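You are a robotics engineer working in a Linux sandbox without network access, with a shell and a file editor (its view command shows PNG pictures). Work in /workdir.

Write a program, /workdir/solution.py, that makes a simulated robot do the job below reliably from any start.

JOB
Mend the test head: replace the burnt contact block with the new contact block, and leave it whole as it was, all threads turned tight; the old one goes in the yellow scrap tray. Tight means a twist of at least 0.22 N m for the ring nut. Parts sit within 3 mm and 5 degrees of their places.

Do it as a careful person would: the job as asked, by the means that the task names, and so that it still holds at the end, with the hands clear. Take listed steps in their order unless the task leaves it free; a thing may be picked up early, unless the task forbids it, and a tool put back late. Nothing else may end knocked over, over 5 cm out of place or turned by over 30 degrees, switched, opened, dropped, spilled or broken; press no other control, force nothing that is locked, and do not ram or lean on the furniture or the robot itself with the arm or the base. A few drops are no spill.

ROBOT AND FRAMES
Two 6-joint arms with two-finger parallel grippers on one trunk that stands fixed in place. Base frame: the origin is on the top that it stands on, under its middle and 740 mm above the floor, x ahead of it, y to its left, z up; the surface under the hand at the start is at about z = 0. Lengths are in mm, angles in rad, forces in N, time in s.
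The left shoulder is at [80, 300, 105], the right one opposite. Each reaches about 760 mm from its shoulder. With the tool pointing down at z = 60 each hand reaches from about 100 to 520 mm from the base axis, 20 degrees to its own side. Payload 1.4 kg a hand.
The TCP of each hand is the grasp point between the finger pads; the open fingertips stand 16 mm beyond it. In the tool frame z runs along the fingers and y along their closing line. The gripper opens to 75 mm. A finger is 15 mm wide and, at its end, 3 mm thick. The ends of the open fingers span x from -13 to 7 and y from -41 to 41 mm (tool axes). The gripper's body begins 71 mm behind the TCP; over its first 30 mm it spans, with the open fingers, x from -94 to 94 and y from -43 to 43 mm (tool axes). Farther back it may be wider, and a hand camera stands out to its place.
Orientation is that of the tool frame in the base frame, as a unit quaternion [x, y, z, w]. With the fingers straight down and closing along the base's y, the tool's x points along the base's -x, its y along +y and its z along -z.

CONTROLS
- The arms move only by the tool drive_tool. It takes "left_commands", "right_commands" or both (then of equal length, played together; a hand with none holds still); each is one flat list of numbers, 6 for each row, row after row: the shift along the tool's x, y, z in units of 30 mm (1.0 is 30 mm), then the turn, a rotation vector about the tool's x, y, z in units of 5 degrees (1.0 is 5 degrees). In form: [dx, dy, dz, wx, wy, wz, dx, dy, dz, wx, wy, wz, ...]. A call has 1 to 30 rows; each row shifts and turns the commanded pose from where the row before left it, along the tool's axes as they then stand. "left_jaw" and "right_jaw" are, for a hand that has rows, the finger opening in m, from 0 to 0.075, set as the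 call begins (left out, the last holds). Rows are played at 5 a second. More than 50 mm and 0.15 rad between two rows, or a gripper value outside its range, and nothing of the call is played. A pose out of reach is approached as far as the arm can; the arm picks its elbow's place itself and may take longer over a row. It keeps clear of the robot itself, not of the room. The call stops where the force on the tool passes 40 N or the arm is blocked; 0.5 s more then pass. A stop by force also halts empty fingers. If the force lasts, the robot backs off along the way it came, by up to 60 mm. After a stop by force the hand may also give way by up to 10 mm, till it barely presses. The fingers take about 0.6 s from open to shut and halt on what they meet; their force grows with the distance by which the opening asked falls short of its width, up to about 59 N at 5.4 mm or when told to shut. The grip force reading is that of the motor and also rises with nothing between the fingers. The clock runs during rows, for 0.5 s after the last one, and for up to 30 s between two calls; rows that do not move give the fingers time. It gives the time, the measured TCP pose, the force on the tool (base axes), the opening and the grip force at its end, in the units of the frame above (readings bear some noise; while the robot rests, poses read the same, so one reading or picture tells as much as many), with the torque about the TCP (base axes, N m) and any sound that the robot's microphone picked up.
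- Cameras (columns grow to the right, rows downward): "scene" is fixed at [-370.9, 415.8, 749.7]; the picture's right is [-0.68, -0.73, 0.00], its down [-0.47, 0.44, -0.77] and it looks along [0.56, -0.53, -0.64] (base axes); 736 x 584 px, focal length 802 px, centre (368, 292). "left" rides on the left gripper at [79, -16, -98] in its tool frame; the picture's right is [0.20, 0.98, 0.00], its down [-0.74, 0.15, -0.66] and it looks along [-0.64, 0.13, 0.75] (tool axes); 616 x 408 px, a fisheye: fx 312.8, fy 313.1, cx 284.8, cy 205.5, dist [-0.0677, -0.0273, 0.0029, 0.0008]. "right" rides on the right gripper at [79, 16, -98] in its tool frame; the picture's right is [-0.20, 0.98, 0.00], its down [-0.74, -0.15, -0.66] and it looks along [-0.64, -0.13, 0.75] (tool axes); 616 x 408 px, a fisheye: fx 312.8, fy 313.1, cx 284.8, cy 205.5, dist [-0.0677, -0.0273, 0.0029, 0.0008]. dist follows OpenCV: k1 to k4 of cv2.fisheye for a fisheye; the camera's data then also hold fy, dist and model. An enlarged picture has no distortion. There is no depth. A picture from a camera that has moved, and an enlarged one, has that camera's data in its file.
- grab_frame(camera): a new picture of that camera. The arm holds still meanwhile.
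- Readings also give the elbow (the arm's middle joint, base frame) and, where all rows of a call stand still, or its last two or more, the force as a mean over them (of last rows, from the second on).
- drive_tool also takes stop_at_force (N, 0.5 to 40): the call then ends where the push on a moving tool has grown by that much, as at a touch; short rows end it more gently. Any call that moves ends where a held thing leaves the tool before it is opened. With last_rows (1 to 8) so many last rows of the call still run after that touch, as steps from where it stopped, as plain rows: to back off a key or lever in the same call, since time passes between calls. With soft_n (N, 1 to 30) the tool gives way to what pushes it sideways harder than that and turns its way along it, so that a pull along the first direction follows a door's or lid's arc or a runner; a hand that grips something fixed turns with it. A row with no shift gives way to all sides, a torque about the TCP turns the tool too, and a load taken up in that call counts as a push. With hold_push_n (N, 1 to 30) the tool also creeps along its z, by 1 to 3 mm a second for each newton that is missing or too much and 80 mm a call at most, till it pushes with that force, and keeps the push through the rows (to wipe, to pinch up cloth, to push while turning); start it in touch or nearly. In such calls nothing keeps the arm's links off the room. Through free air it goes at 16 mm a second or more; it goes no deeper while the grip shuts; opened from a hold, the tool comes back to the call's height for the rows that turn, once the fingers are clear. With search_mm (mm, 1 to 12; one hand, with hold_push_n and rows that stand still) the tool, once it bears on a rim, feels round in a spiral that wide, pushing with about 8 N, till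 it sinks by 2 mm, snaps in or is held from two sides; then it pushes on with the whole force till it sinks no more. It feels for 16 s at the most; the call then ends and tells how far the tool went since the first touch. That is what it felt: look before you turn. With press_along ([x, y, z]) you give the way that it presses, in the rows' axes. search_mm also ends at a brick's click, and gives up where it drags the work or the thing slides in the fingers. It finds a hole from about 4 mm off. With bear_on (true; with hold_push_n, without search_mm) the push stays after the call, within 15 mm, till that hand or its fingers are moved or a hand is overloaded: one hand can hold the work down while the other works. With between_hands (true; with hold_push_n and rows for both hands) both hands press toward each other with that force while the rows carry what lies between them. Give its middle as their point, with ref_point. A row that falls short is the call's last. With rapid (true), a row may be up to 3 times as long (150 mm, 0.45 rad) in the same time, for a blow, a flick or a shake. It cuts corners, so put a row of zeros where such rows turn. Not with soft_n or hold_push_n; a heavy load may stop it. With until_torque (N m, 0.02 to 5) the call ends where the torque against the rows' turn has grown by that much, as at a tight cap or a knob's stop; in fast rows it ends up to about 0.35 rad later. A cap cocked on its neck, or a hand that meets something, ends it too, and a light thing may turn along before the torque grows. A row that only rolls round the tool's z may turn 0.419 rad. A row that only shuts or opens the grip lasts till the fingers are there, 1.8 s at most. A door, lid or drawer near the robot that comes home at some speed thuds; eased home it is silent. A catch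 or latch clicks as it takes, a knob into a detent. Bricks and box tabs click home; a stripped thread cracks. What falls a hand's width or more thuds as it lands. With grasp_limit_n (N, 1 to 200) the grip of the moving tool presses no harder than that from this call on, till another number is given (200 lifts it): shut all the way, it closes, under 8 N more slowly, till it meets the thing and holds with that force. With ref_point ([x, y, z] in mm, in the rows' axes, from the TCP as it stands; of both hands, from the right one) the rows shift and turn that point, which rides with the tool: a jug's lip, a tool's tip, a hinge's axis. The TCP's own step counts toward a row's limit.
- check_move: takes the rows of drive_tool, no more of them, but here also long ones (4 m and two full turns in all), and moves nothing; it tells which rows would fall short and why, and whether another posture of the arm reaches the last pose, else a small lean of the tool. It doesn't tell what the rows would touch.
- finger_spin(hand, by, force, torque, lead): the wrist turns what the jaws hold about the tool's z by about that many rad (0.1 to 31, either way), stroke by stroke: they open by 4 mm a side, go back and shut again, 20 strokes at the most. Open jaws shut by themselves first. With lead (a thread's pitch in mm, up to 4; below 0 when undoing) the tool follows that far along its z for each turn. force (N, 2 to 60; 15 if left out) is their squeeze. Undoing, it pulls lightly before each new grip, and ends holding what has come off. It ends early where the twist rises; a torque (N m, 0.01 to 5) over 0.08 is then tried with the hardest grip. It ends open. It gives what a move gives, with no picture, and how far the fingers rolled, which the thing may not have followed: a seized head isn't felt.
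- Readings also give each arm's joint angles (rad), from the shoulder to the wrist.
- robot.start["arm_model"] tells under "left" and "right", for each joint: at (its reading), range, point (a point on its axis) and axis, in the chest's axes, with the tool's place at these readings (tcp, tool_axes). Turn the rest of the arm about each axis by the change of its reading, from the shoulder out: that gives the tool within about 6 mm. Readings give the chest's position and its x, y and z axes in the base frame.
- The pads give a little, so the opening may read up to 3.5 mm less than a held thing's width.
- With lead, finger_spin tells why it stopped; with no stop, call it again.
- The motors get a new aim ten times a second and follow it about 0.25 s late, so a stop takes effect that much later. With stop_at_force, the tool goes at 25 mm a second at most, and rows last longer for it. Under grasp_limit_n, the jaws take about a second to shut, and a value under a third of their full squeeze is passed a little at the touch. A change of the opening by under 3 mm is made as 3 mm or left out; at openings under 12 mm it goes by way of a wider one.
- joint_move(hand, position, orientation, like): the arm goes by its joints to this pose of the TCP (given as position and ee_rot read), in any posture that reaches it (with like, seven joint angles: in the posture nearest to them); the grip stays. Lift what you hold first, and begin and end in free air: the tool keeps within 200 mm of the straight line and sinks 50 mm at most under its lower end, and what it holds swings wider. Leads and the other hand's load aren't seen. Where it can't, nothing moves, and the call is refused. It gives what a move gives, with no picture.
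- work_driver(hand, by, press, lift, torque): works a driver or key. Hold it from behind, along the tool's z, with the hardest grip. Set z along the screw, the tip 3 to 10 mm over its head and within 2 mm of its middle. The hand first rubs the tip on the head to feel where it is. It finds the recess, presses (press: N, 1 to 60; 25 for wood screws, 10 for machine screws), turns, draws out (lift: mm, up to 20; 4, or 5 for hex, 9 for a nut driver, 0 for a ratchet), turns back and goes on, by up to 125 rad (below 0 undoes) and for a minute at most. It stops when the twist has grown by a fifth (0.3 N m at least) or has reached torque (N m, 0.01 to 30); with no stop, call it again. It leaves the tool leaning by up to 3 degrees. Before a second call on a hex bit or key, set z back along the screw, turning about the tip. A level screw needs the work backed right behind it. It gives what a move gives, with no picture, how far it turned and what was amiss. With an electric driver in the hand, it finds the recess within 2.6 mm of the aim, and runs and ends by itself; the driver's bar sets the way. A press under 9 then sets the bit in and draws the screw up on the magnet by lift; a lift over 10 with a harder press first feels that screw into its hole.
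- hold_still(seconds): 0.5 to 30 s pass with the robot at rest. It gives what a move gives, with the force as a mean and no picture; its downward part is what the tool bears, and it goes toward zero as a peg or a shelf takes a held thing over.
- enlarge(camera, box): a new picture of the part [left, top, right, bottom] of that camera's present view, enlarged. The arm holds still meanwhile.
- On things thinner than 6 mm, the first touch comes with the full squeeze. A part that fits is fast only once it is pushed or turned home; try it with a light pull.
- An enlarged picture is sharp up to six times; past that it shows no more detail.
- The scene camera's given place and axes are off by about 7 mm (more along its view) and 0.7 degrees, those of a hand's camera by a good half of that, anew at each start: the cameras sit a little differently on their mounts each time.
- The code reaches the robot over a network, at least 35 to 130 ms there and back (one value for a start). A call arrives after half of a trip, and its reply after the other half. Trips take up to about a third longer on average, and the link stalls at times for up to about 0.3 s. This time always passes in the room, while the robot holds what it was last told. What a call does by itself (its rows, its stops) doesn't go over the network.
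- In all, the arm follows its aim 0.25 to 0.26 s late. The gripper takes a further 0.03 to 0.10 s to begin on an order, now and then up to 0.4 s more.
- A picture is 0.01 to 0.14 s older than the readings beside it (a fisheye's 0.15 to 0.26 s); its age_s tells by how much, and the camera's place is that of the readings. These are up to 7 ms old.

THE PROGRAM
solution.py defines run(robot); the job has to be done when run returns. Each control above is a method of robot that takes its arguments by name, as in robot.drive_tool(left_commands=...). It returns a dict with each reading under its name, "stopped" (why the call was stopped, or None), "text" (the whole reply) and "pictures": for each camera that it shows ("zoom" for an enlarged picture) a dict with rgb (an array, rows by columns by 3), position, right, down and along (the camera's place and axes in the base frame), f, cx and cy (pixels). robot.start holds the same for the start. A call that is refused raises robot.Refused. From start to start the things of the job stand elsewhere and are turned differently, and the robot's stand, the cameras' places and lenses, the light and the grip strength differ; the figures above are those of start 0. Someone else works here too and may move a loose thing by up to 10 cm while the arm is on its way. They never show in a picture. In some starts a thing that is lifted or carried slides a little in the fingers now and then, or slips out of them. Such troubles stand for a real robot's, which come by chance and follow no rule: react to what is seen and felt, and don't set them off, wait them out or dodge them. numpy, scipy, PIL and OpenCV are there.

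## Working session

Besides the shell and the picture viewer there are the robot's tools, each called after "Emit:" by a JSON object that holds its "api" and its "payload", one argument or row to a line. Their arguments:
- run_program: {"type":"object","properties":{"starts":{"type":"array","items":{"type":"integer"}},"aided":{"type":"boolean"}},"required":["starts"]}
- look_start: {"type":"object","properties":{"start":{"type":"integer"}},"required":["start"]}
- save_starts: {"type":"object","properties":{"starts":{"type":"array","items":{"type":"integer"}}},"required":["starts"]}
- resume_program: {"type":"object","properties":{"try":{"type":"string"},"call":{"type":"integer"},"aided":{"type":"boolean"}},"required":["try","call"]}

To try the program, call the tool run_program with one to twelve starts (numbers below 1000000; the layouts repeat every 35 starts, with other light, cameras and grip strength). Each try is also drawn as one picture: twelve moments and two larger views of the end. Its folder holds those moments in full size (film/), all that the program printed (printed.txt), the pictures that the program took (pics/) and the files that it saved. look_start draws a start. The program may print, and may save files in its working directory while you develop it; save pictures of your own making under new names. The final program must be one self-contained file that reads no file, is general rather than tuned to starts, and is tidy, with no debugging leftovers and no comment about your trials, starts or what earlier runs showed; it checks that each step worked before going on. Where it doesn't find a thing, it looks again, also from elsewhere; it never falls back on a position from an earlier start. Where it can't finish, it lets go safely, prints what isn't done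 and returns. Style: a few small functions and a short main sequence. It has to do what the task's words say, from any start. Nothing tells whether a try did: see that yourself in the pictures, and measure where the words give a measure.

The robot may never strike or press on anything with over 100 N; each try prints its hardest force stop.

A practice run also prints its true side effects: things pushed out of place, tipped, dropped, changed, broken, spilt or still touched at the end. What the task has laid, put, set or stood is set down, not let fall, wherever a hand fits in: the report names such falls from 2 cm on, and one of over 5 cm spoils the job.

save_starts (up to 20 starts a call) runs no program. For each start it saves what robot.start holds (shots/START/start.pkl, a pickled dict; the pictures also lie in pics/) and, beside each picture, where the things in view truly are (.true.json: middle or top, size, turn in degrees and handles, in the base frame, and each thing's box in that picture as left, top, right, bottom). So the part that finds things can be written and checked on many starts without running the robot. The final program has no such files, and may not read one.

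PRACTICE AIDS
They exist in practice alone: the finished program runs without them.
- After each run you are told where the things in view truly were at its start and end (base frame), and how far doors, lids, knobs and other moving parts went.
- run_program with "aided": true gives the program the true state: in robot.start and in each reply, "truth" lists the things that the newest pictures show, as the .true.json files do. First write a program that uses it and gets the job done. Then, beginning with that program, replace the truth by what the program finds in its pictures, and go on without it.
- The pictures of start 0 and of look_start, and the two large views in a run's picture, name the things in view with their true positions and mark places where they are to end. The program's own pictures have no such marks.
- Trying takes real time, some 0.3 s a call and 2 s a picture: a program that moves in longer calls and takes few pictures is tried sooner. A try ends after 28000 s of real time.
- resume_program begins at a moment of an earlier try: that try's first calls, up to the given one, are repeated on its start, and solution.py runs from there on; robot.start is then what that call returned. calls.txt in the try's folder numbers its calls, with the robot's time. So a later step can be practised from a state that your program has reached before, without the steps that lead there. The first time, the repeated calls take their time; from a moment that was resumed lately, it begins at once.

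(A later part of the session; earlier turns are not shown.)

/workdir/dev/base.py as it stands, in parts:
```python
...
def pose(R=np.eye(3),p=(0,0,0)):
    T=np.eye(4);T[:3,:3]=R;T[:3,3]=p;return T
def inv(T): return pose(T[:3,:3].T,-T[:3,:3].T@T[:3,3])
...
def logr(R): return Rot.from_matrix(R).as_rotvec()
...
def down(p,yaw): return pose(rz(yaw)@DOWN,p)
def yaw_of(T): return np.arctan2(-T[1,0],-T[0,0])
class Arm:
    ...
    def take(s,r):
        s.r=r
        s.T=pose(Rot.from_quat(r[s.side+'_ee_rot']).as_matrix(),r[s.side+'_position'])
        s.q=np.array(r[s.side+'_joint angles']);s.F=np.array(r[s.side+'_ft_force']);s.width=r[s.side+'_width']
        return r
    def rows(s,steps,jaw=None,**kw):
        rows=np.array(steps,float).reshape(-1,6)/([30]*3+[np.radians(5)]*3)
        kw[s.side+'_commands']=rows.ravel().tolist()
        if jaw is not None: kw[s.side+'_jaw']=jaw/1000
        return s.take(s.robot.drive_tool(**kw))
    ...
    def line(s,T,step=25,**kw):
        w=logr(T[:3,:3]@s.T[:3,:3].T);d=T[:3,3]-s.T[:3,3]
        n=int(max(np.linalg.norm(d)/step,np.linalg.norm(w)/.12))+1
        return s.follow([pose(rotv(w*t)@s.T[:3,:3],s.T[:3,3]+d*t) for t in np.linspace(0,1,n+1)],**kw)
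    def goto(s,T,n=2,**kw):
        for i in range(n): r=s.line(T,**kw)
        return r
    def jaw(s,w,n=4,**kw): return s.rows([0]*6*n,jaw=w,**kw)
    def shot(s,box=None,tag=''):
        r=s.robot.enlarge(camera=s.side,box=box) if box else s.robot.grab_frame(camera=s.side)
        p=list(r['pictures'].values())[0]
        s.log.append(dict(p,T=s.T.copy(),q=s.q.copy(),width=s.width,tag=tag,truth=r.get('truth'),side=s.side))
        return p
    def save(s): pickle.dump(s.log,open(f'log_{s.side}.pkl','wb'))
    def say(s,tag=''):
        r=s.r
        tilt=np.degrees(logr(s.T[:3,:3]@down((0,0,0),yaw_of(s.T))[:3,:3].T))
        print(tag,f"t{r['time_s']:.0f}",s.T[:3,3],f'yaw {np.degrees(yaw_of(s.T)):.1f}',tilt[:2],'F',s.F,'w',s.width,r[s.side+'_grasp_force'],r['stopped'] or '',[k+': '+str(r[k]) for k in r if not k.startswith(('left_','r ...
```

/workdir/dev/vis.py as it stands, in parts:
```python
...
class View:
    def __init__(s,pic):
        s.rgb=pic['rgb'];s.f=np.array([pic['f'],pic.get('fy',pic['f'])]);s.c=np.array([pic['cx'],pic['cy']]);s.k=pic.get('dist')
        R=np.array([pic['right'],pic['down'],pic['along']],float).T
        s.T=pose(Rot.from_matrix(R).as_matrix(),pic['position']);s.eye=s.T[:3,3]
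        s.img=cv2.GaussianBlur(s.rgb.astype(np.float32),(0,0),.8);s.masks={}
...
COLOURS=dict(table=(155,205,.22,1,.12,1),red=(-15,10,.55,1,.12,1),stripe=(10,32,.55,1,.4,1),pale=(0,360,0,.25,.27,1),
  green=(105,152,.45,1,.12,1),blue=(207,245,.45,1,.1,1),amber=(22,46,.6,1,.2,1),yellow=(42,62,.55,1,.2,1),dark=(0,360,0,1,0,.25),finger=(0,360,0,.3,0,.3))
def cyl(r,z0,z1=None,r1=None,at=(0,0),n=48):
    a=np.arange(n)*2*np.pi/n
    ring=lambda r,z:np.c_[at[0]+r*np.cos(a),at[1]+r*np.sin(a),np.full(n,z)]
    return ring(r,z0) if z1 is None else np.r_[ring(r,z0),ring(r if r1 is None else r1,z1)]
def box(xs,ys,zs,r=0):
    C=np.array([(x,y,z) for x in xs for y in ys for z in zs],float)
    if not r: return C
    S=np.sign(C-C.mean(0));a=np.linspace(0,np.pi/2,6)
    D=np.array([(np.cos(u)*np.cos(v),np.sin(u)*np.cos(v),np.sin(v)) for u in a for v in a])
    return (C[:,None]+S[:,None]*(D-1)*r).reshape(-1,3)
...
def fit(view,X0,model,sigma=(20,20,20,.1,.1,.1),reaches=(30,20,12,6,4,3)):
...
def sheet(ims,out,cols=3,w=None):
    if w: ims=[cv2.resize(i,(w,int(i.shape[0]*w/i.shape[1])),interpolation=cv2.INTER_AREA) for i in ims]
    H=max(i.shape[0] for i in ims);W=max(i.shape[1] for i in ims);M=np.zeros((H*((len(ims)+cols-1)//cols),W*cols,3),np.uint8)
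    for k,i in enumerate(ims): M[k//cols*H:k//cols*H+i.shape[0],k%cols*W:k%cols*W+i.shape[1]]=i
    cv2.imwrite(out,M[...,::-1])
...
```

View /workdir/dev/m.png

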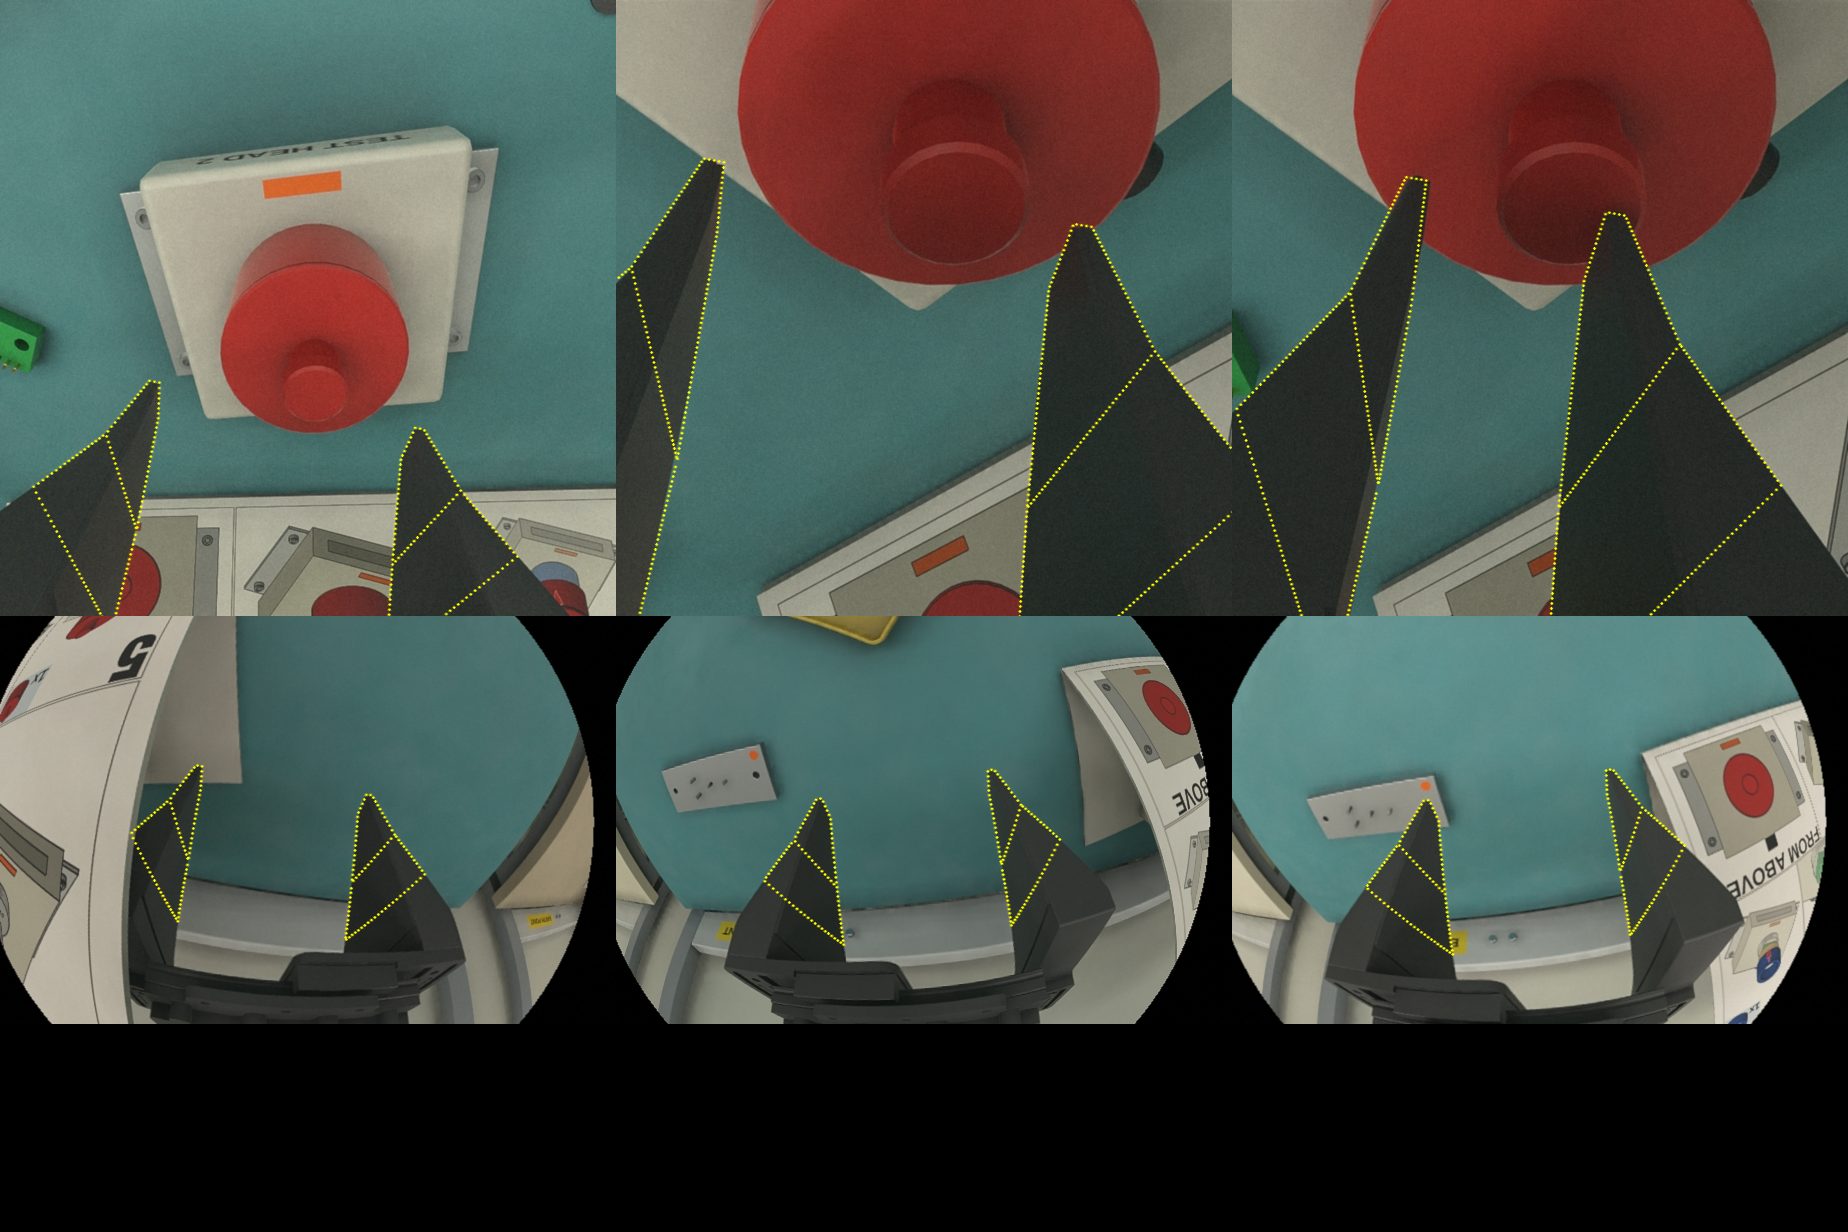

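```bash
cd /workdir; cat > dev/hand.py <<'E'
from vis import *
COLOURS['red']=(-15,12,.38,1,.12,1)
def fingers(w):
    out=[]
    for s in (1,-1):
        sec=lambda z,xb,xf,t,yo:[(xb,s*(w/2+yo),z),(xf,s*(w/2+yo),z),(xf,s*(w/2+t),z)]
        a=sec(16,-6.2,6,2.75,0);b=sec(-10.1,-26.2,6.4,7,0);c=sec(-30,-47.2,6.1,15.5,2.2)
        out+=[(np.array(a+b),'finger','!finger'),(np.array(b+c),'finger','!finger')]
    return out
HEAD=[(box((-50,-44),(-14,14),(34.2,)),'stripe','pale'),(box((-55,55),(-60,60),(3,34),4.2),'pale','table'),(box((-45,45),(-78,78),(0,3)),'pale','table')]
class Hand(Arm):
    M=np.eye(4)
    def view(s,box=None,tag=''):
        v=View(s.shot(box,tag));v.T=s.T@inv(s.M)@inv(s.T)@v.T;v.eye=v.T[:3,3];s.log[-1]['M']=s.M;return v
    def calibrate(s):
        v=s.view([165,110,405,350]);X,q,r=fit(v,s.T,fingers(s.width),sigma=(4,4,4,.004,.004,.004),reaches=(50,40,30,20,12,6,4,3));s.M=inv(s.T)@X;print('mount',s.M[:3,3],q,r)
    def head(s,X,extra=[]):
        v=s.view([150,0,430,280]);X,q,r=fit(v,X,extra+HEAD);print('head',X[:3,3],np.degrees(logr(X[:3,:3])),round(q,2),round(r,2));s.log[-1]['X']=X;return X
E
cat > solution.py <<'E'
import sys; sys.path.insert(0,'/workdir/dev')
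from hand import *
R=np.radians
def run(robot):
    a=Hand(robot,'left')
    a.goto(down((260,230,150),R(-20)),1)
    a.goto(down((175,100,135),R(-60)))
    a.calibrate()
    hood=[(cyl(34,74.3,75.7),'red','!red')]
    X=a.head(pose(p=(175,100,0)),hood)
    a.goto(X@down((0,0,125),R(-60)),jaw=45);X=a.head(X,hood)
    a.goto(X@down((0,0,98),R(-60)));a.say();X=a.head(X,hood)
    a.jaw(0,grasp_limit_n=30);a.say();a.view([165,80,405,320])
    a.line(X@down((0,0,150),R(-60)),step=8);a.say();X=a.head(X)
    a.line(X@down((70,160,150),R(-30)));a.say();a.view()
    a.line(X@down((85,170,75),R(-30)));a.say()
    a.line(X@down((85,170,50),R(-30)),stop_at_force=5);a.say();a.view([165,80,405,320])
    a.jaw(45);a.say()
    a.line(X@down((85,170,130),R(-30)),jaw=75);a.view([150,0,430,280])
    for p,y in (((0,0,125),-60),((0,0,110),-90),((20,0,100),0),((0,-30,100),-60)):
        a.goto(X@down(p,R(y)));X=a.head(X);a.view([215,80,375,240])
    a.save();pickle.dump((a.M,X),open('state.pkl','wb'))
E
```

```text
(no output)
```

Emit:
{"api": "run_program", "payload": {
  "starts": [3],
  "aided": true
}}

```text
start 3: the program ran to its end; ended at 34 s after 39 calls; force stops 0; side effects: none; picture: runs/008_start3/film.png
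truly, at the start (base frame, mm): new contact block middle [186.0, -59.0, 10.0], turned 54.0 degrees; dust hood middle [175.0, 100.0, 66.0], turned -90.0 degrees; yellow scrap tray top [225.0, -195.0, 4.0], turned -68.0 degrees; nest plate middle [455.0, -340.0, 9.0], turned -95.0 degrees; antistatic pad middle [155.0, 320.0, 4.0], turned -90.0 degrees; yellow scrap tray middle [225.0, -195.0, 11.0], turned -68.0 degrees; leaflet middle [415.0, 82.0, 133.0], turned -93.0 degrees
truly, at the end (base frame, mm): new contact block middle [186.0, -59.0, 10.0], turned 54.0 degrees; guide plate middle [175.0, 100.0, 62.0], turned -90.0 degrees; dust hood middle [268.0, 274.0, 32.0], turned -60.0 degrees; ring nut middle [175.0, 100.0, 53.0], turned -90.0 degrees; burnt contact block middle [175.0, 100.0, 54.0], turned -90.0 degrees; yellow scrap tray top [225.0, -195.0, 4.0], turned -68.0 degrees; nest plate middle [455.0, -340.0, 9.0], turned -95.0 degrees; yellow scrap tray middle [225.0, -195.0, 11.0], turned -68.0 degrees; leaflet middle [415.0, 82.0, 133.0], turned -93.0 degrees; antistatic pad middle [155.0, 320.0, 4.0], turned -90.0 degrees
mount [-2.66 -0.74  3.42] 0.5988200589970502 0.5011871894724195
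head [179.07 109.54   1.33] [ 0.99  1.71 -2.15] 0.74 0.4
head [177.04 108.51   1.88] [ 0.73  2.02 -2.18] 0.75 0.23
 t8 [180.6 107.2  99.6] yaw -62.2 [0.93 1.98] F [ 0.  -0.1  0. ] w 45.1 0.1  ["left joints allow a turn about the tool's z of: [2.094, -2.269]"]
head [176.99 107.47   1.82] [ 0.68  1.98 -2.35] 0.72 0.3
 t11 [180.1 106.8  99.2] yaw -62.3 [0.79 2.2 ] F [0.1 0.6 0.2] w 20.7 30.9  ["left joints allow a turn about the tool's z of: [2.094, -2.269]"]
 t13 [181.6 106.7 148.8] yaw -62.2 [1.01 2.34] F [-0.4  0.5 -0.5] w 20.7 30.8  ["left joints allow a turn about the tool's z of: [2.094, -2.269]"]
head [175.78 109.74   2.46] [ 1.03  1.93 -2.34] 0.6 0.16
 t15 [256.7 261.6 152.2] yaw -32.6 [0.97 2.1 ] F [-1.4 -0.7 -1. ] w 20.7 30.9  ["left joints allow a turn about the tool's z of: [1.745, -2.618]"]
 t16 [273.1 274.   80.9] yaw -32.3 [0.81 1.56] F [ 0.2 -0.4  0.7] w 20.7 31.4  ["left joints allow a turn about the tool's z of: [1.745, -2.618]"]
 t18 [268.3 275.6  63.4] yaw -32.4 [0.97 2.11] F [-1.   0.3  1.5] w 20.7 31.2 stopped in row 2 (left hand): the force on the tool changed by as much as was asked; the commanded pose now lies on the row's line, as far along as the tool got ["left joints allow a turn about the tool's z of: [1.745, -2.618]"]
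 t20 [268.4 276.   63.5] yaw -32.4 [1.08 2.07] F [-0.6  0.7 -0.1] w 44.7 0.1  ["left joints allow a turn about the tool's z of: [1.745, -2.618]"]
head [176.26 108.21   1.9 ] [ 0.8   2.01 -2.49] 0.82 0.16
head [178.18 107.81   1.55] [ 0.83  1.99 -2.41] 0.76 0.2
head [175.86 109.25   1.78] [ 0.99  2.07 -2.07] 0.75 0.38
head [179.08 107.43   2.89] [ 0.93  1.95 -2.52] 0.75 0.37
```

```bash
cd /workdir/dev; cat > lv.py <<'E'
import sys,glob
from vis import *
run=glob.glob(f'/workdir/runs/{int(sys.argv[1]):03d}_*')[0]
L=pickle.load(open(glob.glob(run+'/log_*.pkl')[0],'rb'));print(len(L))
sheet([L[int(i)]['rgb'] for i in sys.argv[4:]],'/workdir/dev/m.png',int(sys.argv[2]),int(sys.argv[3]))
E
rm m.png; python3 lv.py 8 3 500 4 5 7 10 12 14; tail -2 ../runs/008*/calls.txt
```

```text
17
38 33.8 s enlarge
39 34.0 s enlarge
```

View /workdir/dev/m.png

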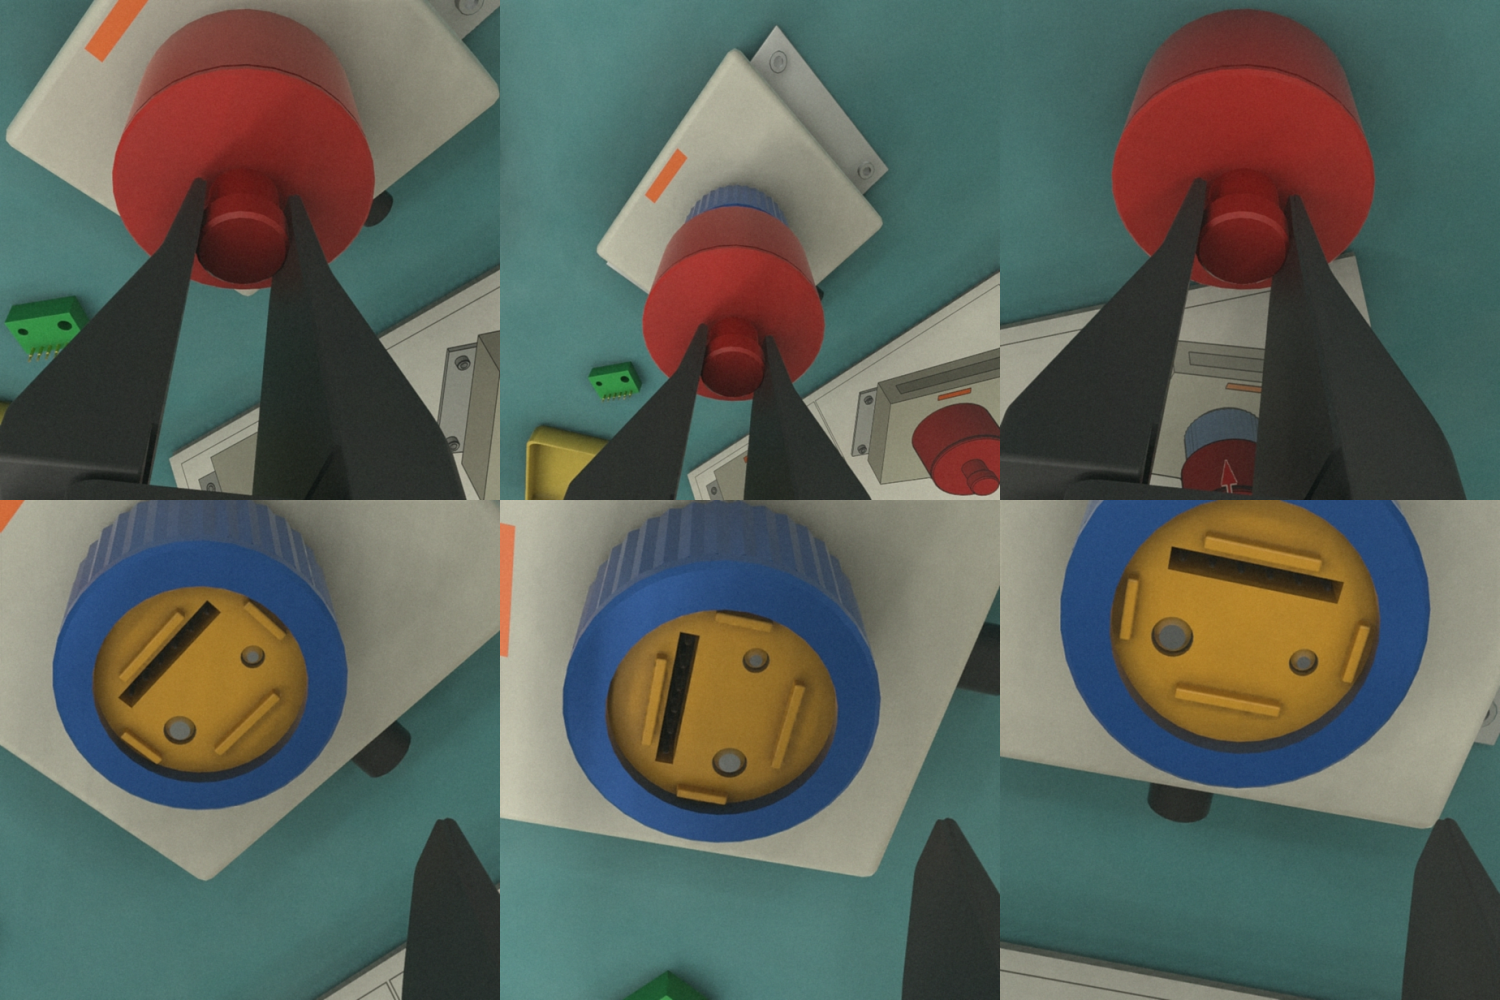

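```bash
cd /workdir; cat > solution.py <<'E'
import sys; sys.path.insert(0,'/workdir/dev')
from hand import *
R=np.radians
def run(robot):
    a=Hand.__new__(Hand);robot.start=robot.hold_still(seconds=.5);Arm.__init__(a,robot,'left')
    a.M,X=pickle.load(open('/workdir/runs/008_start3/state.pkl','rb'))
    a.goto(X@down((0,0,100),R(-60)));X=a.head(X)
    for t in a.log[-1]['truth']:
        if t['name'] in('ring nut','guide plate','burnt contact block'): print(t)
    a.goto(X@down((0,0,70),R(-60)));X=a.head(X);a.goto(X@down((0,0,70),R(-60)),1);a.say()
    a.jaw(0,grasp_limit_n=40);a.say();a.view([165,80,405,320])
    for i in range(4):
        r=a.take(robot.finger_spin(hand='left',by=-3.14,force=40,torque=1.0,lead=-2));a.say();print(inv(X)@a.T[:,3])
        X=a.head(X)
        print([(t['centre'],t['yaw'],t['tilt']) for t in a.log[-1]['truth'] if t['name']=='ring nut'])
    print(r['text'][-600:])
    a.save();pickle.dump((a.M,X),open('state.pkl','wb'))
E
```

```text
(no output)
```

Emit:
{"api": "resume_program", "payload": {
  "try": "runs/008_start3",
  "call": 39,
  "aided": true
}}

```text
start 3: the program ran to its end; ended at 143 s after 18 calls; force stops 0; side effects: none; picture: runs/009_start3/film.png
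truly, at the start (base frame, mm): new contact block middle [186.0, -59.0, 10.0], turned 54.0 degrees; dust hood middle [175.0, 100.0, 66.0], turned -90.0 degrees; yellow scrap tray top [225.0, -195.0, 4.0], turned -68.0 degrees; nest plate middle [455.0, -340.0, 9.0], turned -95.0 degrees; antistatic pad middle [155.0, 320.0, 4.0], turned -90.0 degrees; yellow scrap tray middle [225.0, -195.0, 11.0], turned -68.0 degrees; leaflet middle [415.0, 82.0, 133.0], turned -93.0 degrees
truly, at the end (base frame, mm): new contact block middle [186.0, -59.0, 10.0], turned 54.0 degrees; guide plate middle [175.0, 100.0, 62.0], turned -88.0 degrees; dust hood middle [268.0, 274.0, 32.0], turned -60.0 degrees; ring nut middle [175.0, 100.0, 56.0], turned -107.0 degrees; burnt contact block middle [175.0, 100.0, 54.0], turned -88.0 degrees; yellow scrap tray top [225.0, -195.0, 4.0], turned -68.0 degrees; nest plate middle [455.0, -340.0, 9.0], turned -95.0 degrees; yellow scrap tray middle [225.0, -195.0, 11.0], turned -68.0 degrees; antistatic pad middle [155.0, 320.0, 4.0], turned -90.0 degrees; leaflet middle [415.0, 82.0, 133.0], turned -93.0 degrees
head [177.8  108.14   2.09] [ 0.78  2.01 -2.18] 0.8 0.18
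{'name': 'guide plate', 'centre': [175.0, 100.0, 62.0], 'size': [48.0, 48.0, 11.0], 'yaw': -90.0, 'tilt': 0, 'foot_top_z': [56.0, 67.0]}
{'name': 'ring nut', 'centre': [175.0, 100.0, 53.0], 'size': [58.0, 58.0, 31.0], 'yaw': -90.0, 'tilt': 0, 'foot_top_z': [38.0, 69.0]}
{'name': 'burnt contact block', 'centre': [175.0, 100.0, 54.0], 'size': [34.0, 24.0, 21.0], 'yaw': -90.0, 'tilt': 0, 'foot_top_z': [44.0, 65.0]}
head [178.4  106.29   1.36] [ 0.72  2.   -2.26] 0.71 0.3
 t40 [180.5 107.2  69.9] yaw -62.1 [1.04 2.18] F [-1.2 -0.3  0.2] w 74.6 0.2  ["left joints allow a turn about the tool's z of: [2.094, -2.269]"]
 t41 [179.9 106.9  68.8] yaw -62.0 [1.3  2.16] F [0.2 0.2 1.6] w 56.8 36.3  ["left joints allow a turn about the tool's z of: [2.094, -2.269]"]
 t64 [180.4 107.3  68.4] yaw -64.8 [1.79 2.39] F [ 0.9  0.2 -0.1] w 71.6 0.0  ['fingers rolled: -3.142', 'strokes: 3']
[-0.4   1.88 67.05  1.  ]
head [178.49 106.67   2.26] [ 0.77  1.98 -2.25] 0.68 0.27
[([175.0, 100.0, 54.0], 86.0, 0)]
 t88 [181.  105.9  68.1] yaw -68.2 [1.32 2.15] F [ 0.   0.3 -0.2] w 71.6 0.2  ['fingers rolled: -3.142', 'strokes: 3']
[ 0.24  0.18 65.89  1.  ]
head [178.51 106.43   2.11] [ 0.74  1.95 -2.34] 0.67 0.27
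[([175.0, 100.0, 55.0], -99.0, 0)]
 t118 [181.1 106.4  70.1] yaw -71.7 [1.98 1.96] F [0.3 0.6 0.3] w 74.5 0.0  ['fingers rolled: -3.142', 'strokes: 3']
[ 0.26  0.91 68.03  1.  ]
head [178.54 106.79   2.01] [ 0.78  1.97 -2.26] 0.67 0.28
[([175.0, 100.0, 56.0], 77.0, 0)]
 t142 [181.5 105.2  69.6] yaw -74.5 [1.53 2.01] F [-0.7  0.1  0.3] w 71.6 0.1  ['fingers rolled: -3.142', 'strokes: 3']
[ 0.68 -0.59 67.66  1.  ]
head [178.68 106.39   1.99] [ 0.74  1.97 -2.29] 0.66 0.27
[([175.0, 100.0, 56.0], -107.0, 0)]
ft_width: 71.6
left_grasp_force: 0.1
left_joint angles: [1.047, 0.065, 0.0, 1.988, 1.131, 1.552, -0.251]
left_elbow: [79.2, 268.0, 368.0]
right_position: [398.0, -295.6, 120.4]
right_ee_rot: [0.0, 1.0, 0.004, -0.013]
right_ft_force: [-0.4, 0.3, -0.1]
right_mean force: [-0.32, -0.01, 0.05]
right_moment: [0.05, 0.03, -0.03]
right_width: 75.0
right_grasp_force: 0.0
right_joint angles: [0.009, 0.457, 0.0, 1.285, 1.426, 1.564, 0.009]
right_elbow: [196.9, -299.0, 342.0]
chest position: [0.1, 0.1, 105.1]
chest axes: [[1.0, 0.0, 0.0], [0.0, 1.0, 0.0], [0.0, 0.0, 1.0]]
fingers rolled: -3.142
strokes: 3
```

```bash
cd /workdir; cat >> dev/hand.py <<'E'
def resume(robot,side,run):
    robot.start=robot.hold_still(seconds=.5);a=Hand(robot,side);a.M,X=pickle.load(open(f'/workdir/runs/{run}/state.pkl','rb'));return a,X
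def tr(a,*names): return [(t['name'][:5],t['centre'],t['yaw'],t['tilt'],t['foot_top_z']) for t in a.log[-1]['truth'] if t['name'].split()[0] in names]
def rel(a,X):
    D=inv(X)@a.T;return f"rel {D[:3,3]} yaw {np.degrees(yaw_of(D)):.1f} tilt {np.degrees(D[:2,2])} F {a.F} M {a.r[a.side+'_moment']} w {a.width} {(a.r['stopped'] or '')[:70]} {[k+': '+str(a.r[k]) for k in a.r if not k.startswith(('left','right','chest','time_s','text','stopped','truth','pictures','arm_model'))] or ''}"
E
cat > solution.py <<'E'
import sys; sys.path.insert(0,'/workdir/dev')
from hand import *
R=np.radians
def roll(a,by,lead=0,rate=.3,**kw):
    n=int(abs(by)/rate)+1
    return a.rows([[0,0,by/n/2/np.pi*lead,0,0,by/n]]*n,**kw)
def run(robot):
    a,X=resume(robot,'left','009_start3')
    roll(a,R(-75),jaw=75);z=72
    for i in range(5):
        roll(a,R(75 if i==0 else 0)+(R(75) if i==0 else R(180)));print('back',rel(a,X))
        X=a.head(X);a.goto(X@down((0,0,z),R(-150)),1);print('set',rel(a,X))
        a.jaw(0,n=3,grasp_limit_n=40);print('grip',rel(a,X))
        roll(a,R(-90),1.5,rate=.14);print('half',rel(a,X))
        roll(a,R(-90),1.5,rate=.14);print('turned',rel(a,X));z+=.75
        z0=a.T[2,3];a.rows([[0,0,-4,0,0,0]]*2);print('pull',rel(a,X));a.view([165,80,405,320]);print(a.r['time_s'],tr(a,'ring'))
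        if a.T[2,3]-z0>4.5: break
        a.rows([[0,0,4,0,0,0]]*2);a.jaw(75,n=2)
    a.save();pickle.dump((a.M,X),open('state.pkl','wb'))
E
```

```text
(no output)
```

Emit:
{"api": "resume_program", "payload": {
  "try": "runs/009_start3",
  "call": 18,
  "aided": true
}}

```text
start 3: the program ran to its end; ended at 113 s after 52 calls; force stops 1, the hardest at 40 N; side effects: th guide is still touched; th ring is still touched; picture: runs/010_start3/film.png
truly, at the start (base frame, mm): new contact block middle [186.0, -59.0, 10.0], turned 54.0 degrees; dust hood middle [175.0, 100.0, 66.0], turned -90.0 degrees; yellow scrap tray top [225.0, -195.0, 4.0], turned -68.0 degrees; nest plate middle [455.0, -340.0, 9.0], turned -95.0 degrees; antistatic pad middle [155.0, 320.0, 4.0], turned -90.0 degrees; yellow scrap tray middle [225.0, -195.0, 11.0], turned -68.0 degrees; leaflet middle [415.0, 82.0, 133.0], turned -93.0 degrees
truly, at the end (base frame, mm): new contact block middle [186.0, -59.0, 10.0], turned 54.0 degrees; guide plate middle [175.0, 100.0, 62.0], turned -88.0 degrees; dust hood middle [283.0, 281.0, 32.0], turned -58.0 degrees; ring nut middle [175.0, 100.0, 56.0], turned 54.0 degrees; burnt contact block middle [175.0, 100.0, 55.0], turned -89.0 degrees; yellow scrap tray top [225.0, -195.0, 4.0], turned -68.0 degrees; nest plate middle [455.0, -340.0, 9.0], turned -95.0 degrees; antistatic pad middle [155.0, 320.0, 4.0], turned -90.0 degrees; yellow scrap tray middle [225.0, -195.0, 11.0], turned -68.0 degrees; leaflet middle [415.0, 82.0, 133.0], turned -93.0 degrees
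[-0.6  1.2  7.6] M [-0.13, -0.2, -0.22] w 12.2  ['stops so far: 1, the hardest at 40 N']
turned rel [-7.46 20.73 83.48] yaw 23.7 tilt [-0.04  3.93] F [-0.9  0.8  8.1] M [-0.12, -0.18, -0.74] w 11.9  ['stops so far: 1, the hardest at 40 N']
pull rel [-7.77 20.72 83.76] yaw 24.0 tilt [-0.17  3.89] F [-3.   1.6  0.7] M [-0.12, -0.17, -0.73] w 12.1  ['stops so far: 1, the hardest at 40 N']
77.8 [('ring ', [175.0, 100.0, 54.0], 89.0, 0, [39.0, 70.0])]
back rel [ 15.82 -17.26  86.42] yaw -150.2 tilt [ 4.56 -4.57] F [ 0.2 -6.4  5.8] M [0.11, 0.14, 0.12] w 74.5  ['stops so far: 1, the hardest at 40 N']
head [181.29 110.95   0.26] [ 2.11  2.01 -4.11] 0.57 0.24
set rel [ 13.74 -17.67  85.48] yaw -150.9 tilt [ 3.81 -4.63] F [ 0.2 -7.1 11.9] M [0.28, 0.21, 0.15] w 74.1  ['stops so far: 1, the hardest at 40 N']
grip rel [ 12.85 -17.65  82.34] yaw -151.4 tilt [ 3.55 -4.59] F [ 0.5 -4.5  8. ] M [-0.08, -0.03, 0.05] w 8.8  ['stops so far: 1, the hardest at 40 N']
half rel [14.77 13.15 84.02] yaw -60.2 tilt [5.01 2.25] F [ 2.2 -2.2 15.6] M [-0.21, -0.16, 0.02] w 7.5  ['stops so far: 1, the hardest at 40 N']
turned rel [-10.79  20.03  83.34] yaw 26.6 tilt [-1.67  2.99] F [-2.1 -0.4 11.7] M [-0.25, -0.3, -0.41] w 10.5  ['stops so far: 1, the hardest at 40 N']
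pull rel [-15.32  19.83  84.09] yaw 28.6 tilt [-3.33  3.42] F [-1.9 -0.7  7. ] M [-0.16, -0.21, -0.32] w 8.3  ['stops so far: 1, the hardest at 40 N']
94.4 [('ring ', [175.0, 100.0, 55.0], -112.0, 0, [39.0, 70.0])]
back rel [ 12.54 -17.66  85.34] yaw -150.8 tilt [ 3.64 -4.44] F [ 0.  -5.9 11.8] M [0.21, 0.15, 0.14] w 73.8  ['stops so far: 1, the hardest at 40 N']
head [181.39 111.6    0.28] [ 2.51  2.19 -2.56] 0.56 0.24
set rel [ 11.53 -15.4   83.37] yaw -151.8 tilt [ 3.5  -4.01] F [ 2.9 -8.5 16.2] M [0.36, 0.24, 0.03] w 73.4  ['stops so far: 1, the hardest at 40 N']
grip rel [ 12.03 -16.07  81.42] yaw -151.0 tilt [ 3.49 -4.36] F [ 0.7 -8.4 12.3] M [-0.11, -0.05, 0.12] w 7.8  ['stops so far: 1, the hardest at 40 N']
half rel [13.05 16.26 81.77] yaw -59.0 tilt [5.1  2.38] F [ 3.4 -5.9 23.2] M [-0.12, -0.14, 0.07] w 7.7  ['stops so far: 1, the hardest at 40 N']
turned rel [-16.97  20.92  83.4 ] yaw 26.9 tilt [-3.51  2.31] F [ 0.2 -3.8 17.7] M [-0.14, -0.29, -0.08] w 8.2  ['stops so far: 1, the hardest at 40 N']
pull rel [-18.64  19.67  83.99] yaw 31.0 tilt [-5.02  3.02] F [-2.  -4.4 11.4] M [-0.15, -0.29, -0.17] w 7.7  ['stops so far: 1, the hardest at 40 N']
111.0 [('ring ', [175.0, 100.0, 56.0], 54.0, 0, [40.0, 71.0])]
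```

```bash
cd /workdir; head -3 runs/009*/calls.txt; tail -2 runs/009*/calls.txt
```

```text
1 1.4 s drive_tool
2 3.3 s drive_tool
3 4.1 s drive_tool
56 142.5 s finger_spin
57 142.5 s enlarge
```

Emit:
{"api": "resume_program", "payload": {
  "try": "runs/009_start3",
  "call": 57,
  "aided": true
}}

```text
start 3: the program ran to its end; ended at 218 s after 52 calls; force stops 0; side effects: none; picture: runs/011_start3/film.png
truly, at the start (base frame, mm): new contact block middle [186.0, -59.0, 10.0], turned 54.0 degrees; dust hood middle [175.0, 100.0, 66.0], turned -90.0 degrees; yellow scrap tray top [225.0, -195.0, 4.0], turned -68.0 degrees; nest plate middle [455.0, -340.0, 9.0], turned -95.0 degrees; antistatic pad middle [155.0, 320.0, 4.0], turned -90.0 degrees; yellow scrap tray middle [225.0, -195.0, 11.0], turned -68.0 degrees; leaflet middle [415.0, 82.0, 133.0], turned -93.0 degrees
truly, at the end (base frame, mm): new contact block middle [186.0, -59.0, 10.0], turned 54.0 degrees; guide plate middle [175.0, 100.0, 62.0], turned -88.0 degrees; dust hood middle [268.0, 274.0, 32.0], turned -60.0 degrees; ring nut middle [175.0, 100.0, 58.0], turned 64.0 degrees; burnt contact block middle [175.0, 100.0, 54.0], turned -88.0 degrees; yellow scrap tray top [225.0, -195.0, 4.0], turned -68.0 degrees; nest plate middle [455.0, -340.0, 9.0], turned -95.0 degrees; leaflet middle [415.0, 82.0, 133.0], turned -93.0 degrees; yellow scrap tray middle [225.0, -195.0, 11.0], turned -68.0 degrees; antistatic pad middle [155.0, 320.0, 4.0], turned -90.0 degrees
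6, -0.06] w 57.1  
pull rel [-2.29  2.3  74.04] yaw 28.5 tilt [-0.42  0.23] F [-1.1  0.3 -6. ] M [-0.17, -0.06, -0.06] w 57.1  
171.8 [('ring ', [175.0, 100.0, 58.0], -110.0, 0, [42.0, 73.0])]
back rel [ 1.73 -0.86 72.49] yaw -150.0 tilt [-0.06 -0.29] F [-0.1 -0.6  0.4] M [0.04, -0.01, 0.02] w 75.0  
head [178.02 105.55   0.03] [ 1.16  2.39 -3.8 ] 0.54 0.31
set rel [-1.83  0.12 73.27] yaw -150.2 tilt [-0.16 -0.07] F [ 0.4 -1.  -0.1] M [-0.02, -0.02, 0.01] w 75.0  
grip rel [-1.48 -0.27 72.79] yaw -150.3 tilt [-0.09 -0.28] F [-0.1 -0.8  0.3] M [-0.04, -0.03, 0.03] w 57.1  
half rel [ 0.34  1.1  75.15] yaw -61.0 tilt [ 1.12 -0.11] F [ 1.3 -0.4  1.4] M [0.03, -0.02, 0.0] w 57.1  
turned rel [-2.27  2.1  73.62] yaw 29.0 tilt [0.02 0.6 ] F [ 0.9 -0.2  1.8] M [-0.05, -0.04, 0.01] w 57.1  
pull rel [-4.39  3.43 76.5 ] yaw 29.1 tilt [-0.34  0.97] F [ 0.7 -0.7 -1.4] M [-0.02, -0.06, 0.0] w 57.1  
186.6 [('ring ', [174.0, 101.0, 61.0], 68.0, 1, [45.0, 77.0])]
back rel [-0.86  0.1  74.21] yaw -149.8 tilt [0.02 0.1 ] F [ 0.7 -1.7  0.3] M [0.01, -0.04, -0.01] w 75.0  
head [178.31 104.98   0.93] [ 1.08  2.35 -3.59] 0.55 0.32
set rel [-1.17  1.82 73.06] yaw -150.0 tilt [-0.19  0.38] F [ 0.9 -1.3 -0.2] M [-0.01, -0.03, 0.03] w 75.0  
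grip rel [-1.58  0.19 73.37] yaw -150.4 tilt [-0.23  0.13] F [ 0.8 -0.4 -1.1] M [-0.01, 0.03, -0.01] w 57.0  
half rel [-0.34  1.51 75.2 ] yaw -61.2 tilt [ 0.77 -0.12] F [-0.3  0.3  0.6] M [0.01, -0.02, -0.05] w 57.0  
turned rel [-2.51  1.75 74.11] yaw 28.9 tilt [-0.39  0.7 ] F [0.6 0.3 2.6] M [-0.04, -0.1, -0.02] w 57.0  
pull rel [-3.34  3.56 76.74] yaw 29.1 tilt [-0.56  0.88] F [-0.1  0.1 -1.2] M [0.0, -0.03, 0.02] w 57.0  
201.1 [('ring ', [174.0, 101.0, 61.0], -113.0, 2, [44.0, 77.0])]
back rel [-1.01  0.14 74.2 ] yaw -150.2 tilt [-0.01  0.19] F [ 0.9 -1.6 -0.1] M [0.02, 0.01, 0.02] w 75.0  
head [176.92 105.82   0.15] [ 1.14  2.29 -2.91] 0.55 0.3
set rel [-0.27  0.23 74.61] yaw -150.4 tilt [-0.07  0.13] F [ 1.6 -1.7  0.7] M [0.0, 0.03, -0.02] w 75.0  
grip rel [-0.04 -0.46 74.73] yaw -150.4 tilt [ 0.03 -0.2 ] F [ 0.9 -0.9  0.5] M [0.02, 0.01, 0.02] w 56.4  
half rel [ 1.14  0.64 76.46] yaw -61.0 tilt [ 0.96 -0.46] F [ 1.1 -0.4  2.4] M [0.06, 0.07, 0.04] w 56.4  
turned rel [-0.88  2.01 75.05] yaw 28.9 tilt [0.16 0.21] F [ 1.1 -1.   1.7] M [-0.02, -0.04, -0.01] w 56.4  
pull rel [-1.66  3.04 78.1 ] yaw 29.2 tilt [-0.16  0.47] F [-0.9 -0.3 -1.2] M [0.02, 0.0, 0.03] w 56.4  
215.7 [('ring ', [174.0, 100.0, 61.0], 64.0, 1, [45.0, 77.0])]
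```

```bash
cd /workdir; tail -1 runs/011*/calls.txt; head -12 runs/011*/printed.txt
```

```text
109 218.1 s drive_tool
back rel [ 2.69 -1.56 67.26] yaw -146.5 tilt [0.   0.58] F [ 1.4 -0.1  0.2] M [0.06, -0.04, 0.05] w 75.0  
head [177.4  106.58   0.6 ] [ 1.38  2.54 -2.62] 0.53 0.35
set rel [-0.8   1.78 71.32] yaw -149.9 tilt [-0.29  0.7 ] F [ 0.3  0.4 -0.4] M [-0.01, -0.02, 0.02] w 75.0  
grip rel [-0.31 -0.69 71.8 ] yaw -150.4 tilt [ 0.05 -0.02] F [ 0.1  0.4 -0.5] M [-0.16, -0.11, 0.02] w 57.3  
half rel [ 0.82  0.82 74.11] yaw -61.4 tilt [ 0.73 -0.16] F [ 0.8  1.  -0.3] M [-0.01, 0.25, -0.06] w 57.3  
turned rel [-2.04  1.06 72.78] yaw 28.6 tilt [-0.21  0.52] F [ 0.8 -1.4  0.8] M [-0.14, -0.02, -0.04] w 57.3  
pull rel [-2.7   2.24 73.02] yaw 28.6 tilt [-0.27  0.74] F [-0.6 -0.6 -5.1] M [-0.24, -0.14, -0.05] w 57.3  
157.2 [('ring ', [175.0, 100.0, 57.0], 72.0, 0, [42.0, 73.0])]
back rel [-0.79  0.21 72.75] yaw -149.9 tilt [-0.05  0.3 ] F [0.3 0.6 0. ] M [0.01, -0.05, 0.06] w 75.0  
head [177.71 106.67   0.3 ] [ 1.39  2.48 -2.67] 0.56 0.33
set rel [-0.85  0.24 73.05] yaw -150.4 tilt [-0.22  0.27] F [ 0.9 -0.6  0.6] M [-0.01, -0.03, 0.01] w 75.0  
grip rel [-0.58 -1.15 72.99] yaw -150.6 tilt [ 0.03 -0.14] F [ 1.5 -3.2  1.6] M [0.46, 0.17, 0.06] w 57.3  
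```

```bash
cd /workdir; cat > solution.py <<'E'
import sys; sys.path.insert(0,'/workdir/dev')
from hand import *
R=np.radians
def roll(a,by,lead=0,rate=.3,**kw):
    n=int(abs(by)/rate)+1
    return a.rows([[0,0,by/n/2/np.pi*lead,0,0,by/n]]*n,**kw)
def run(robot):
    a,X=resume(robot,'left','009_start3')
    G=lambda x,y,z,yaw:X@down((x,y,z),R(yaw))
    HELD=[185,100,385,300]
    def park(x,y,z,yaw,tag):
        a.line(G(x,y,135,yaw));a.view(HELD,tag+' held');a.line(G(x,y,z+12,yaw));a.line(G(x,y,z-12,yaw),stop_at_force=4);print('park',rel(a,X))
        a.jaw(75,n=2)
        for dz,dy,dx in((25,0,0),(45,50,20),(45,-50,20)):
            a.line(G(x,y,z+dz,yaw) if dy==0 else G(x,y,z+dz,yaw+dy)@pose(p=(-dx,0,0)));a.view([200,60,370,230],tag+' table')
        print(tr(a,tag));a.line(G(x,y,135,yaw))
    def survey(tag):
        nonlocal X
        for p,y in (((0,0,115),-60),((0,0,105),-100),((-15,0,100),0)):
            a.line(G(*p,y));X=a.head(X);a.view([215,70,375,230],tag)
    roll(a,R(90));a.line(G(0,0,73,-60));a.jaw(0,n=2,grasp_limit_n=40)
    a.line(G(0,0,115,-60),step=8);print(rel(a,X));a.view(HELD,'ring held')
    park(-110,45,30,-90,'ring')
    survey('plate on head')
    a.line(G(0,0,95,-90));X=a.head(X);a.goto(G(0,0,74,-90));a.jaw(0,n=2,grasp_limit_n=25);print(rel(a,X));a.view(HELD,'plate gripped')
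    a.line(G(0,0,100,-90),step=5);print(rel(a,X));a.view(HELD,'plate held')
    park(75,100,18,-50,'guide')
    survey('burnt on head')
    a.line(G(0,0,90,-90));X=a.head(X);a.goto(G(0,0,63,-90),jaw=45);a.jaw(0,n=2,grasp_limit_n=25);print(rel(a,X));a.view(HELD,'burnt gripped')
    a.line(G(0,0,95,-90),step=5);print(rel(a,X));a.view(HELD,'burnt held');a.line(G(0,0,135,-90))
    park(70,-110,19,-70,'burnt')
    survey('bare')
    a.line(G(-5,45,90,-60),jaw=0);a.line(G(-5,45,60,-60));X=a.head(X);a.line(G(-5,45,40,-60),stop_at_force=4);X=a.head(X);print('touch',rel(a,X))
    a.line(G(-5,45,135,-60),jaw=75)
    for y,z in((-70,90),(-70,55),(-20,50),(-120,50)):
        a.line(G(11,-159,z if z<90 else 135,y));a.view([200,60,370,230],'new table')
    a.save();pickle.dump((a.M,X),open('state.pkl','wb'))
    print([(i,l['tag']) for i,l in enumerate(a.log) if l['tag']])
E
```

```text
(no output)
```

Emit:
{"api": "resume_program", "payload": {
  "try": "runs/011_start3",
  "call": 109,
  "aided": true
}}

```text
start 3: the program ran to its end; ended at 328 s after 100 calls; force stops 0; side effects: none; picture: runs/012_start3/film.png
truly, at the start (base frame, mm): new contact block middle [186.0, -59.0, 10.0], turned 54.0 degrees; dust hood middle [175.0, 100.0, 66.0], turned -90.0 degrees; yellow scrap tray top [225.0, -195.0, 4.0], turned -68.0 degrees; nest plate middle [455.0, -340.0, 9.0], turned -95.0 degrees; antistatic pad middle [155.0, 320.0, 4.0], turned -90.0 degrees; yellow scrap tray middle [225.0, -195.0, 11.0], turned -68.0 degrees; leaflet middle [415.0, 82.0, 133.0], turned -93.0 degrees
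truly, at the end (base frame, mm): new contact block middle [186.0, -59.0, 10.0], turned 54.0 degrees; guide plate middle [255.0, 199.0, 6.0], turned -50.0 degrees; dust hood middle [268.0, 274.0, 32.0], turned -60.0 degrees; ring nut middle [63.0, 153.0, 16.0], turned 35.0 degrees; burnt contact block middle [238.0, -13.0, 10.0], turned -70.0 degrees; yellow scrap tray top [225.0, -195.0, 4.0], turned -68.0 degrees; nest plate middle [455.0, -340.0, 9.0], turned -95.0 degrees; yellow scrap tray middle [225.0, -195.0, 11.0], turned -68.0 degrees; leaflet middle [415.0, 82.0, 133.0], turned -93.0 degrees; antistatic pad middle [155.0, 320.0, 4.0], turned -90.0 degrees
3] M [-0.01, 0.02, 0.0] w 56.4  
[('ring ', [63.0, 153.0, 16.0], 35.0, 0, [0.0, 31.0])]
head [177.92 107.94   1.6 ] [ 0.71  1.84 -2.07] 0.82 0.17
head [178.04 107.3    1.07] [ 0.84  1.94 -3.21] 0.75 0.19
head [176.77 109.42   0.8 ] [ 1.06  1.89 -1.5 ] 0.66 0.28
head [178.05 106.97   1.35] [ 0.82  2.06 -2.84] 0.75 0.23
rel [ 0.25  0.44 72.71] yaw -90.2 tilt [0.11 0.16] F [0.4 0.5 1.7] M [-0.01, 0.0, -0.02] w 46.8  
rel [-0.62  2.82 93.76] yaw -90.1 tilt [-0.57  1.28] F [ 0.6  0.1 -1.1] M [-0.02, 0.0, -0.01] w 46.8  
park rel [73.61 99.56 17.4 ] yaw -49.9 tilt [-0.31 -0.22] F [-0.8 -0.3 -0.2] M [-0.01, 0.02, -0.01] w 46.8 stopped in row 2 (left hand): the force on the tool changed by as much 
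[('guide', [255.0, 199.0, 6.0], -50.0, 0, [0.0, 11.0])]
head [176.35 106.07   2.12] [ 0.92  2.03 -2.49] 0.81 0.17
head [177.94 106.95   1.4 ] [ 0.79  2.14 -3.1 ] 0.76 0.19
head [176.27 108.49   0.64] [ 1.06  1.9  -1.82] 0.67 0.29
head [178.59 107.05   0.93] [ 0.82  2.01 -2.88] 0.72 0.24
rel [ 0.34  0.51 61.92] yaw -90.2 tilt [-0.02  0.24] F [ 2.2  0.3 -0.3] M [-0.03, 0.02, 0.01] w 23.5  
rel [-0.08  1.51 89.81] yaw -90.1 tilt [-0.53  1.04] F [ 0.1  0.2 -0.6] M [0.02, -0.03, 0.01] w 23.5  
park rel [  70.11 -110.24   23.24] yaw -70.0 tilt [-0.29  0.09] F [-0.1  0.6 -0.7] M [-0.01, -0.03, 0.03] w 23.5 stopped in row 2 (left hand): the force on the tool changed by as much 
[('burnt', [238.0, -13.0, 10.0], -70.0, 0, [0.0, 21.0])]
head [177.53 109.31   1.48] [ 0.68  2.   -2.14] 0.82 0.16
head [177.86 106.9    0.82] [ 0.61  1.94 -2.86] 0.77 0.22
head [176.26 108.57   0.95] [ 1.06  1.88 -1.52] 0.67 0.31
head [175.89 104.99  -0.1 ] [ 0.69  1.91 -2.62] 0.7 0.47
head [176.09 104.48   0.32] [ 0.87  1.79 -2.37] 0.71 0.54
touch rel [-5.41 48.85 51.14] yaw -59.7 tilt [0.1  0.11] F [ 0.6 -0.1 -0.6] M [0.0, 0.01, -0.01] w 0.0 stopped in row 1 (left hand): the force on the tool changed by as much 
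[(0, 'ring held'), (1, 'ring held'), (2, 'ring table'), (3, 'ring table'), (4, 'ring table'), (6, 'plate on head'), (8, 'plate on head'), (10, 'plate on head'), (12, 'plate gripped'), (13, 'plate held'), (14, 'guide held'), (15, 'guide table'), (16, 'guide table'), (17, 'guide table'), (19, 'burnt on head'), (21, 'burnt on head'), (23, 'burnt on head'), (25, 'burnt gripped'), (26, 'burnt held'), (27, 'burnt held'), (28, 'burnt table'), (29, 'burnt table'), (30, 'burnt table'), (32, 'bare'), (34, 'bare'), (36, 'bare'), (39, 'new table'), (40, 'new table'), (41, 'new table'), (42, 'new table')]
```

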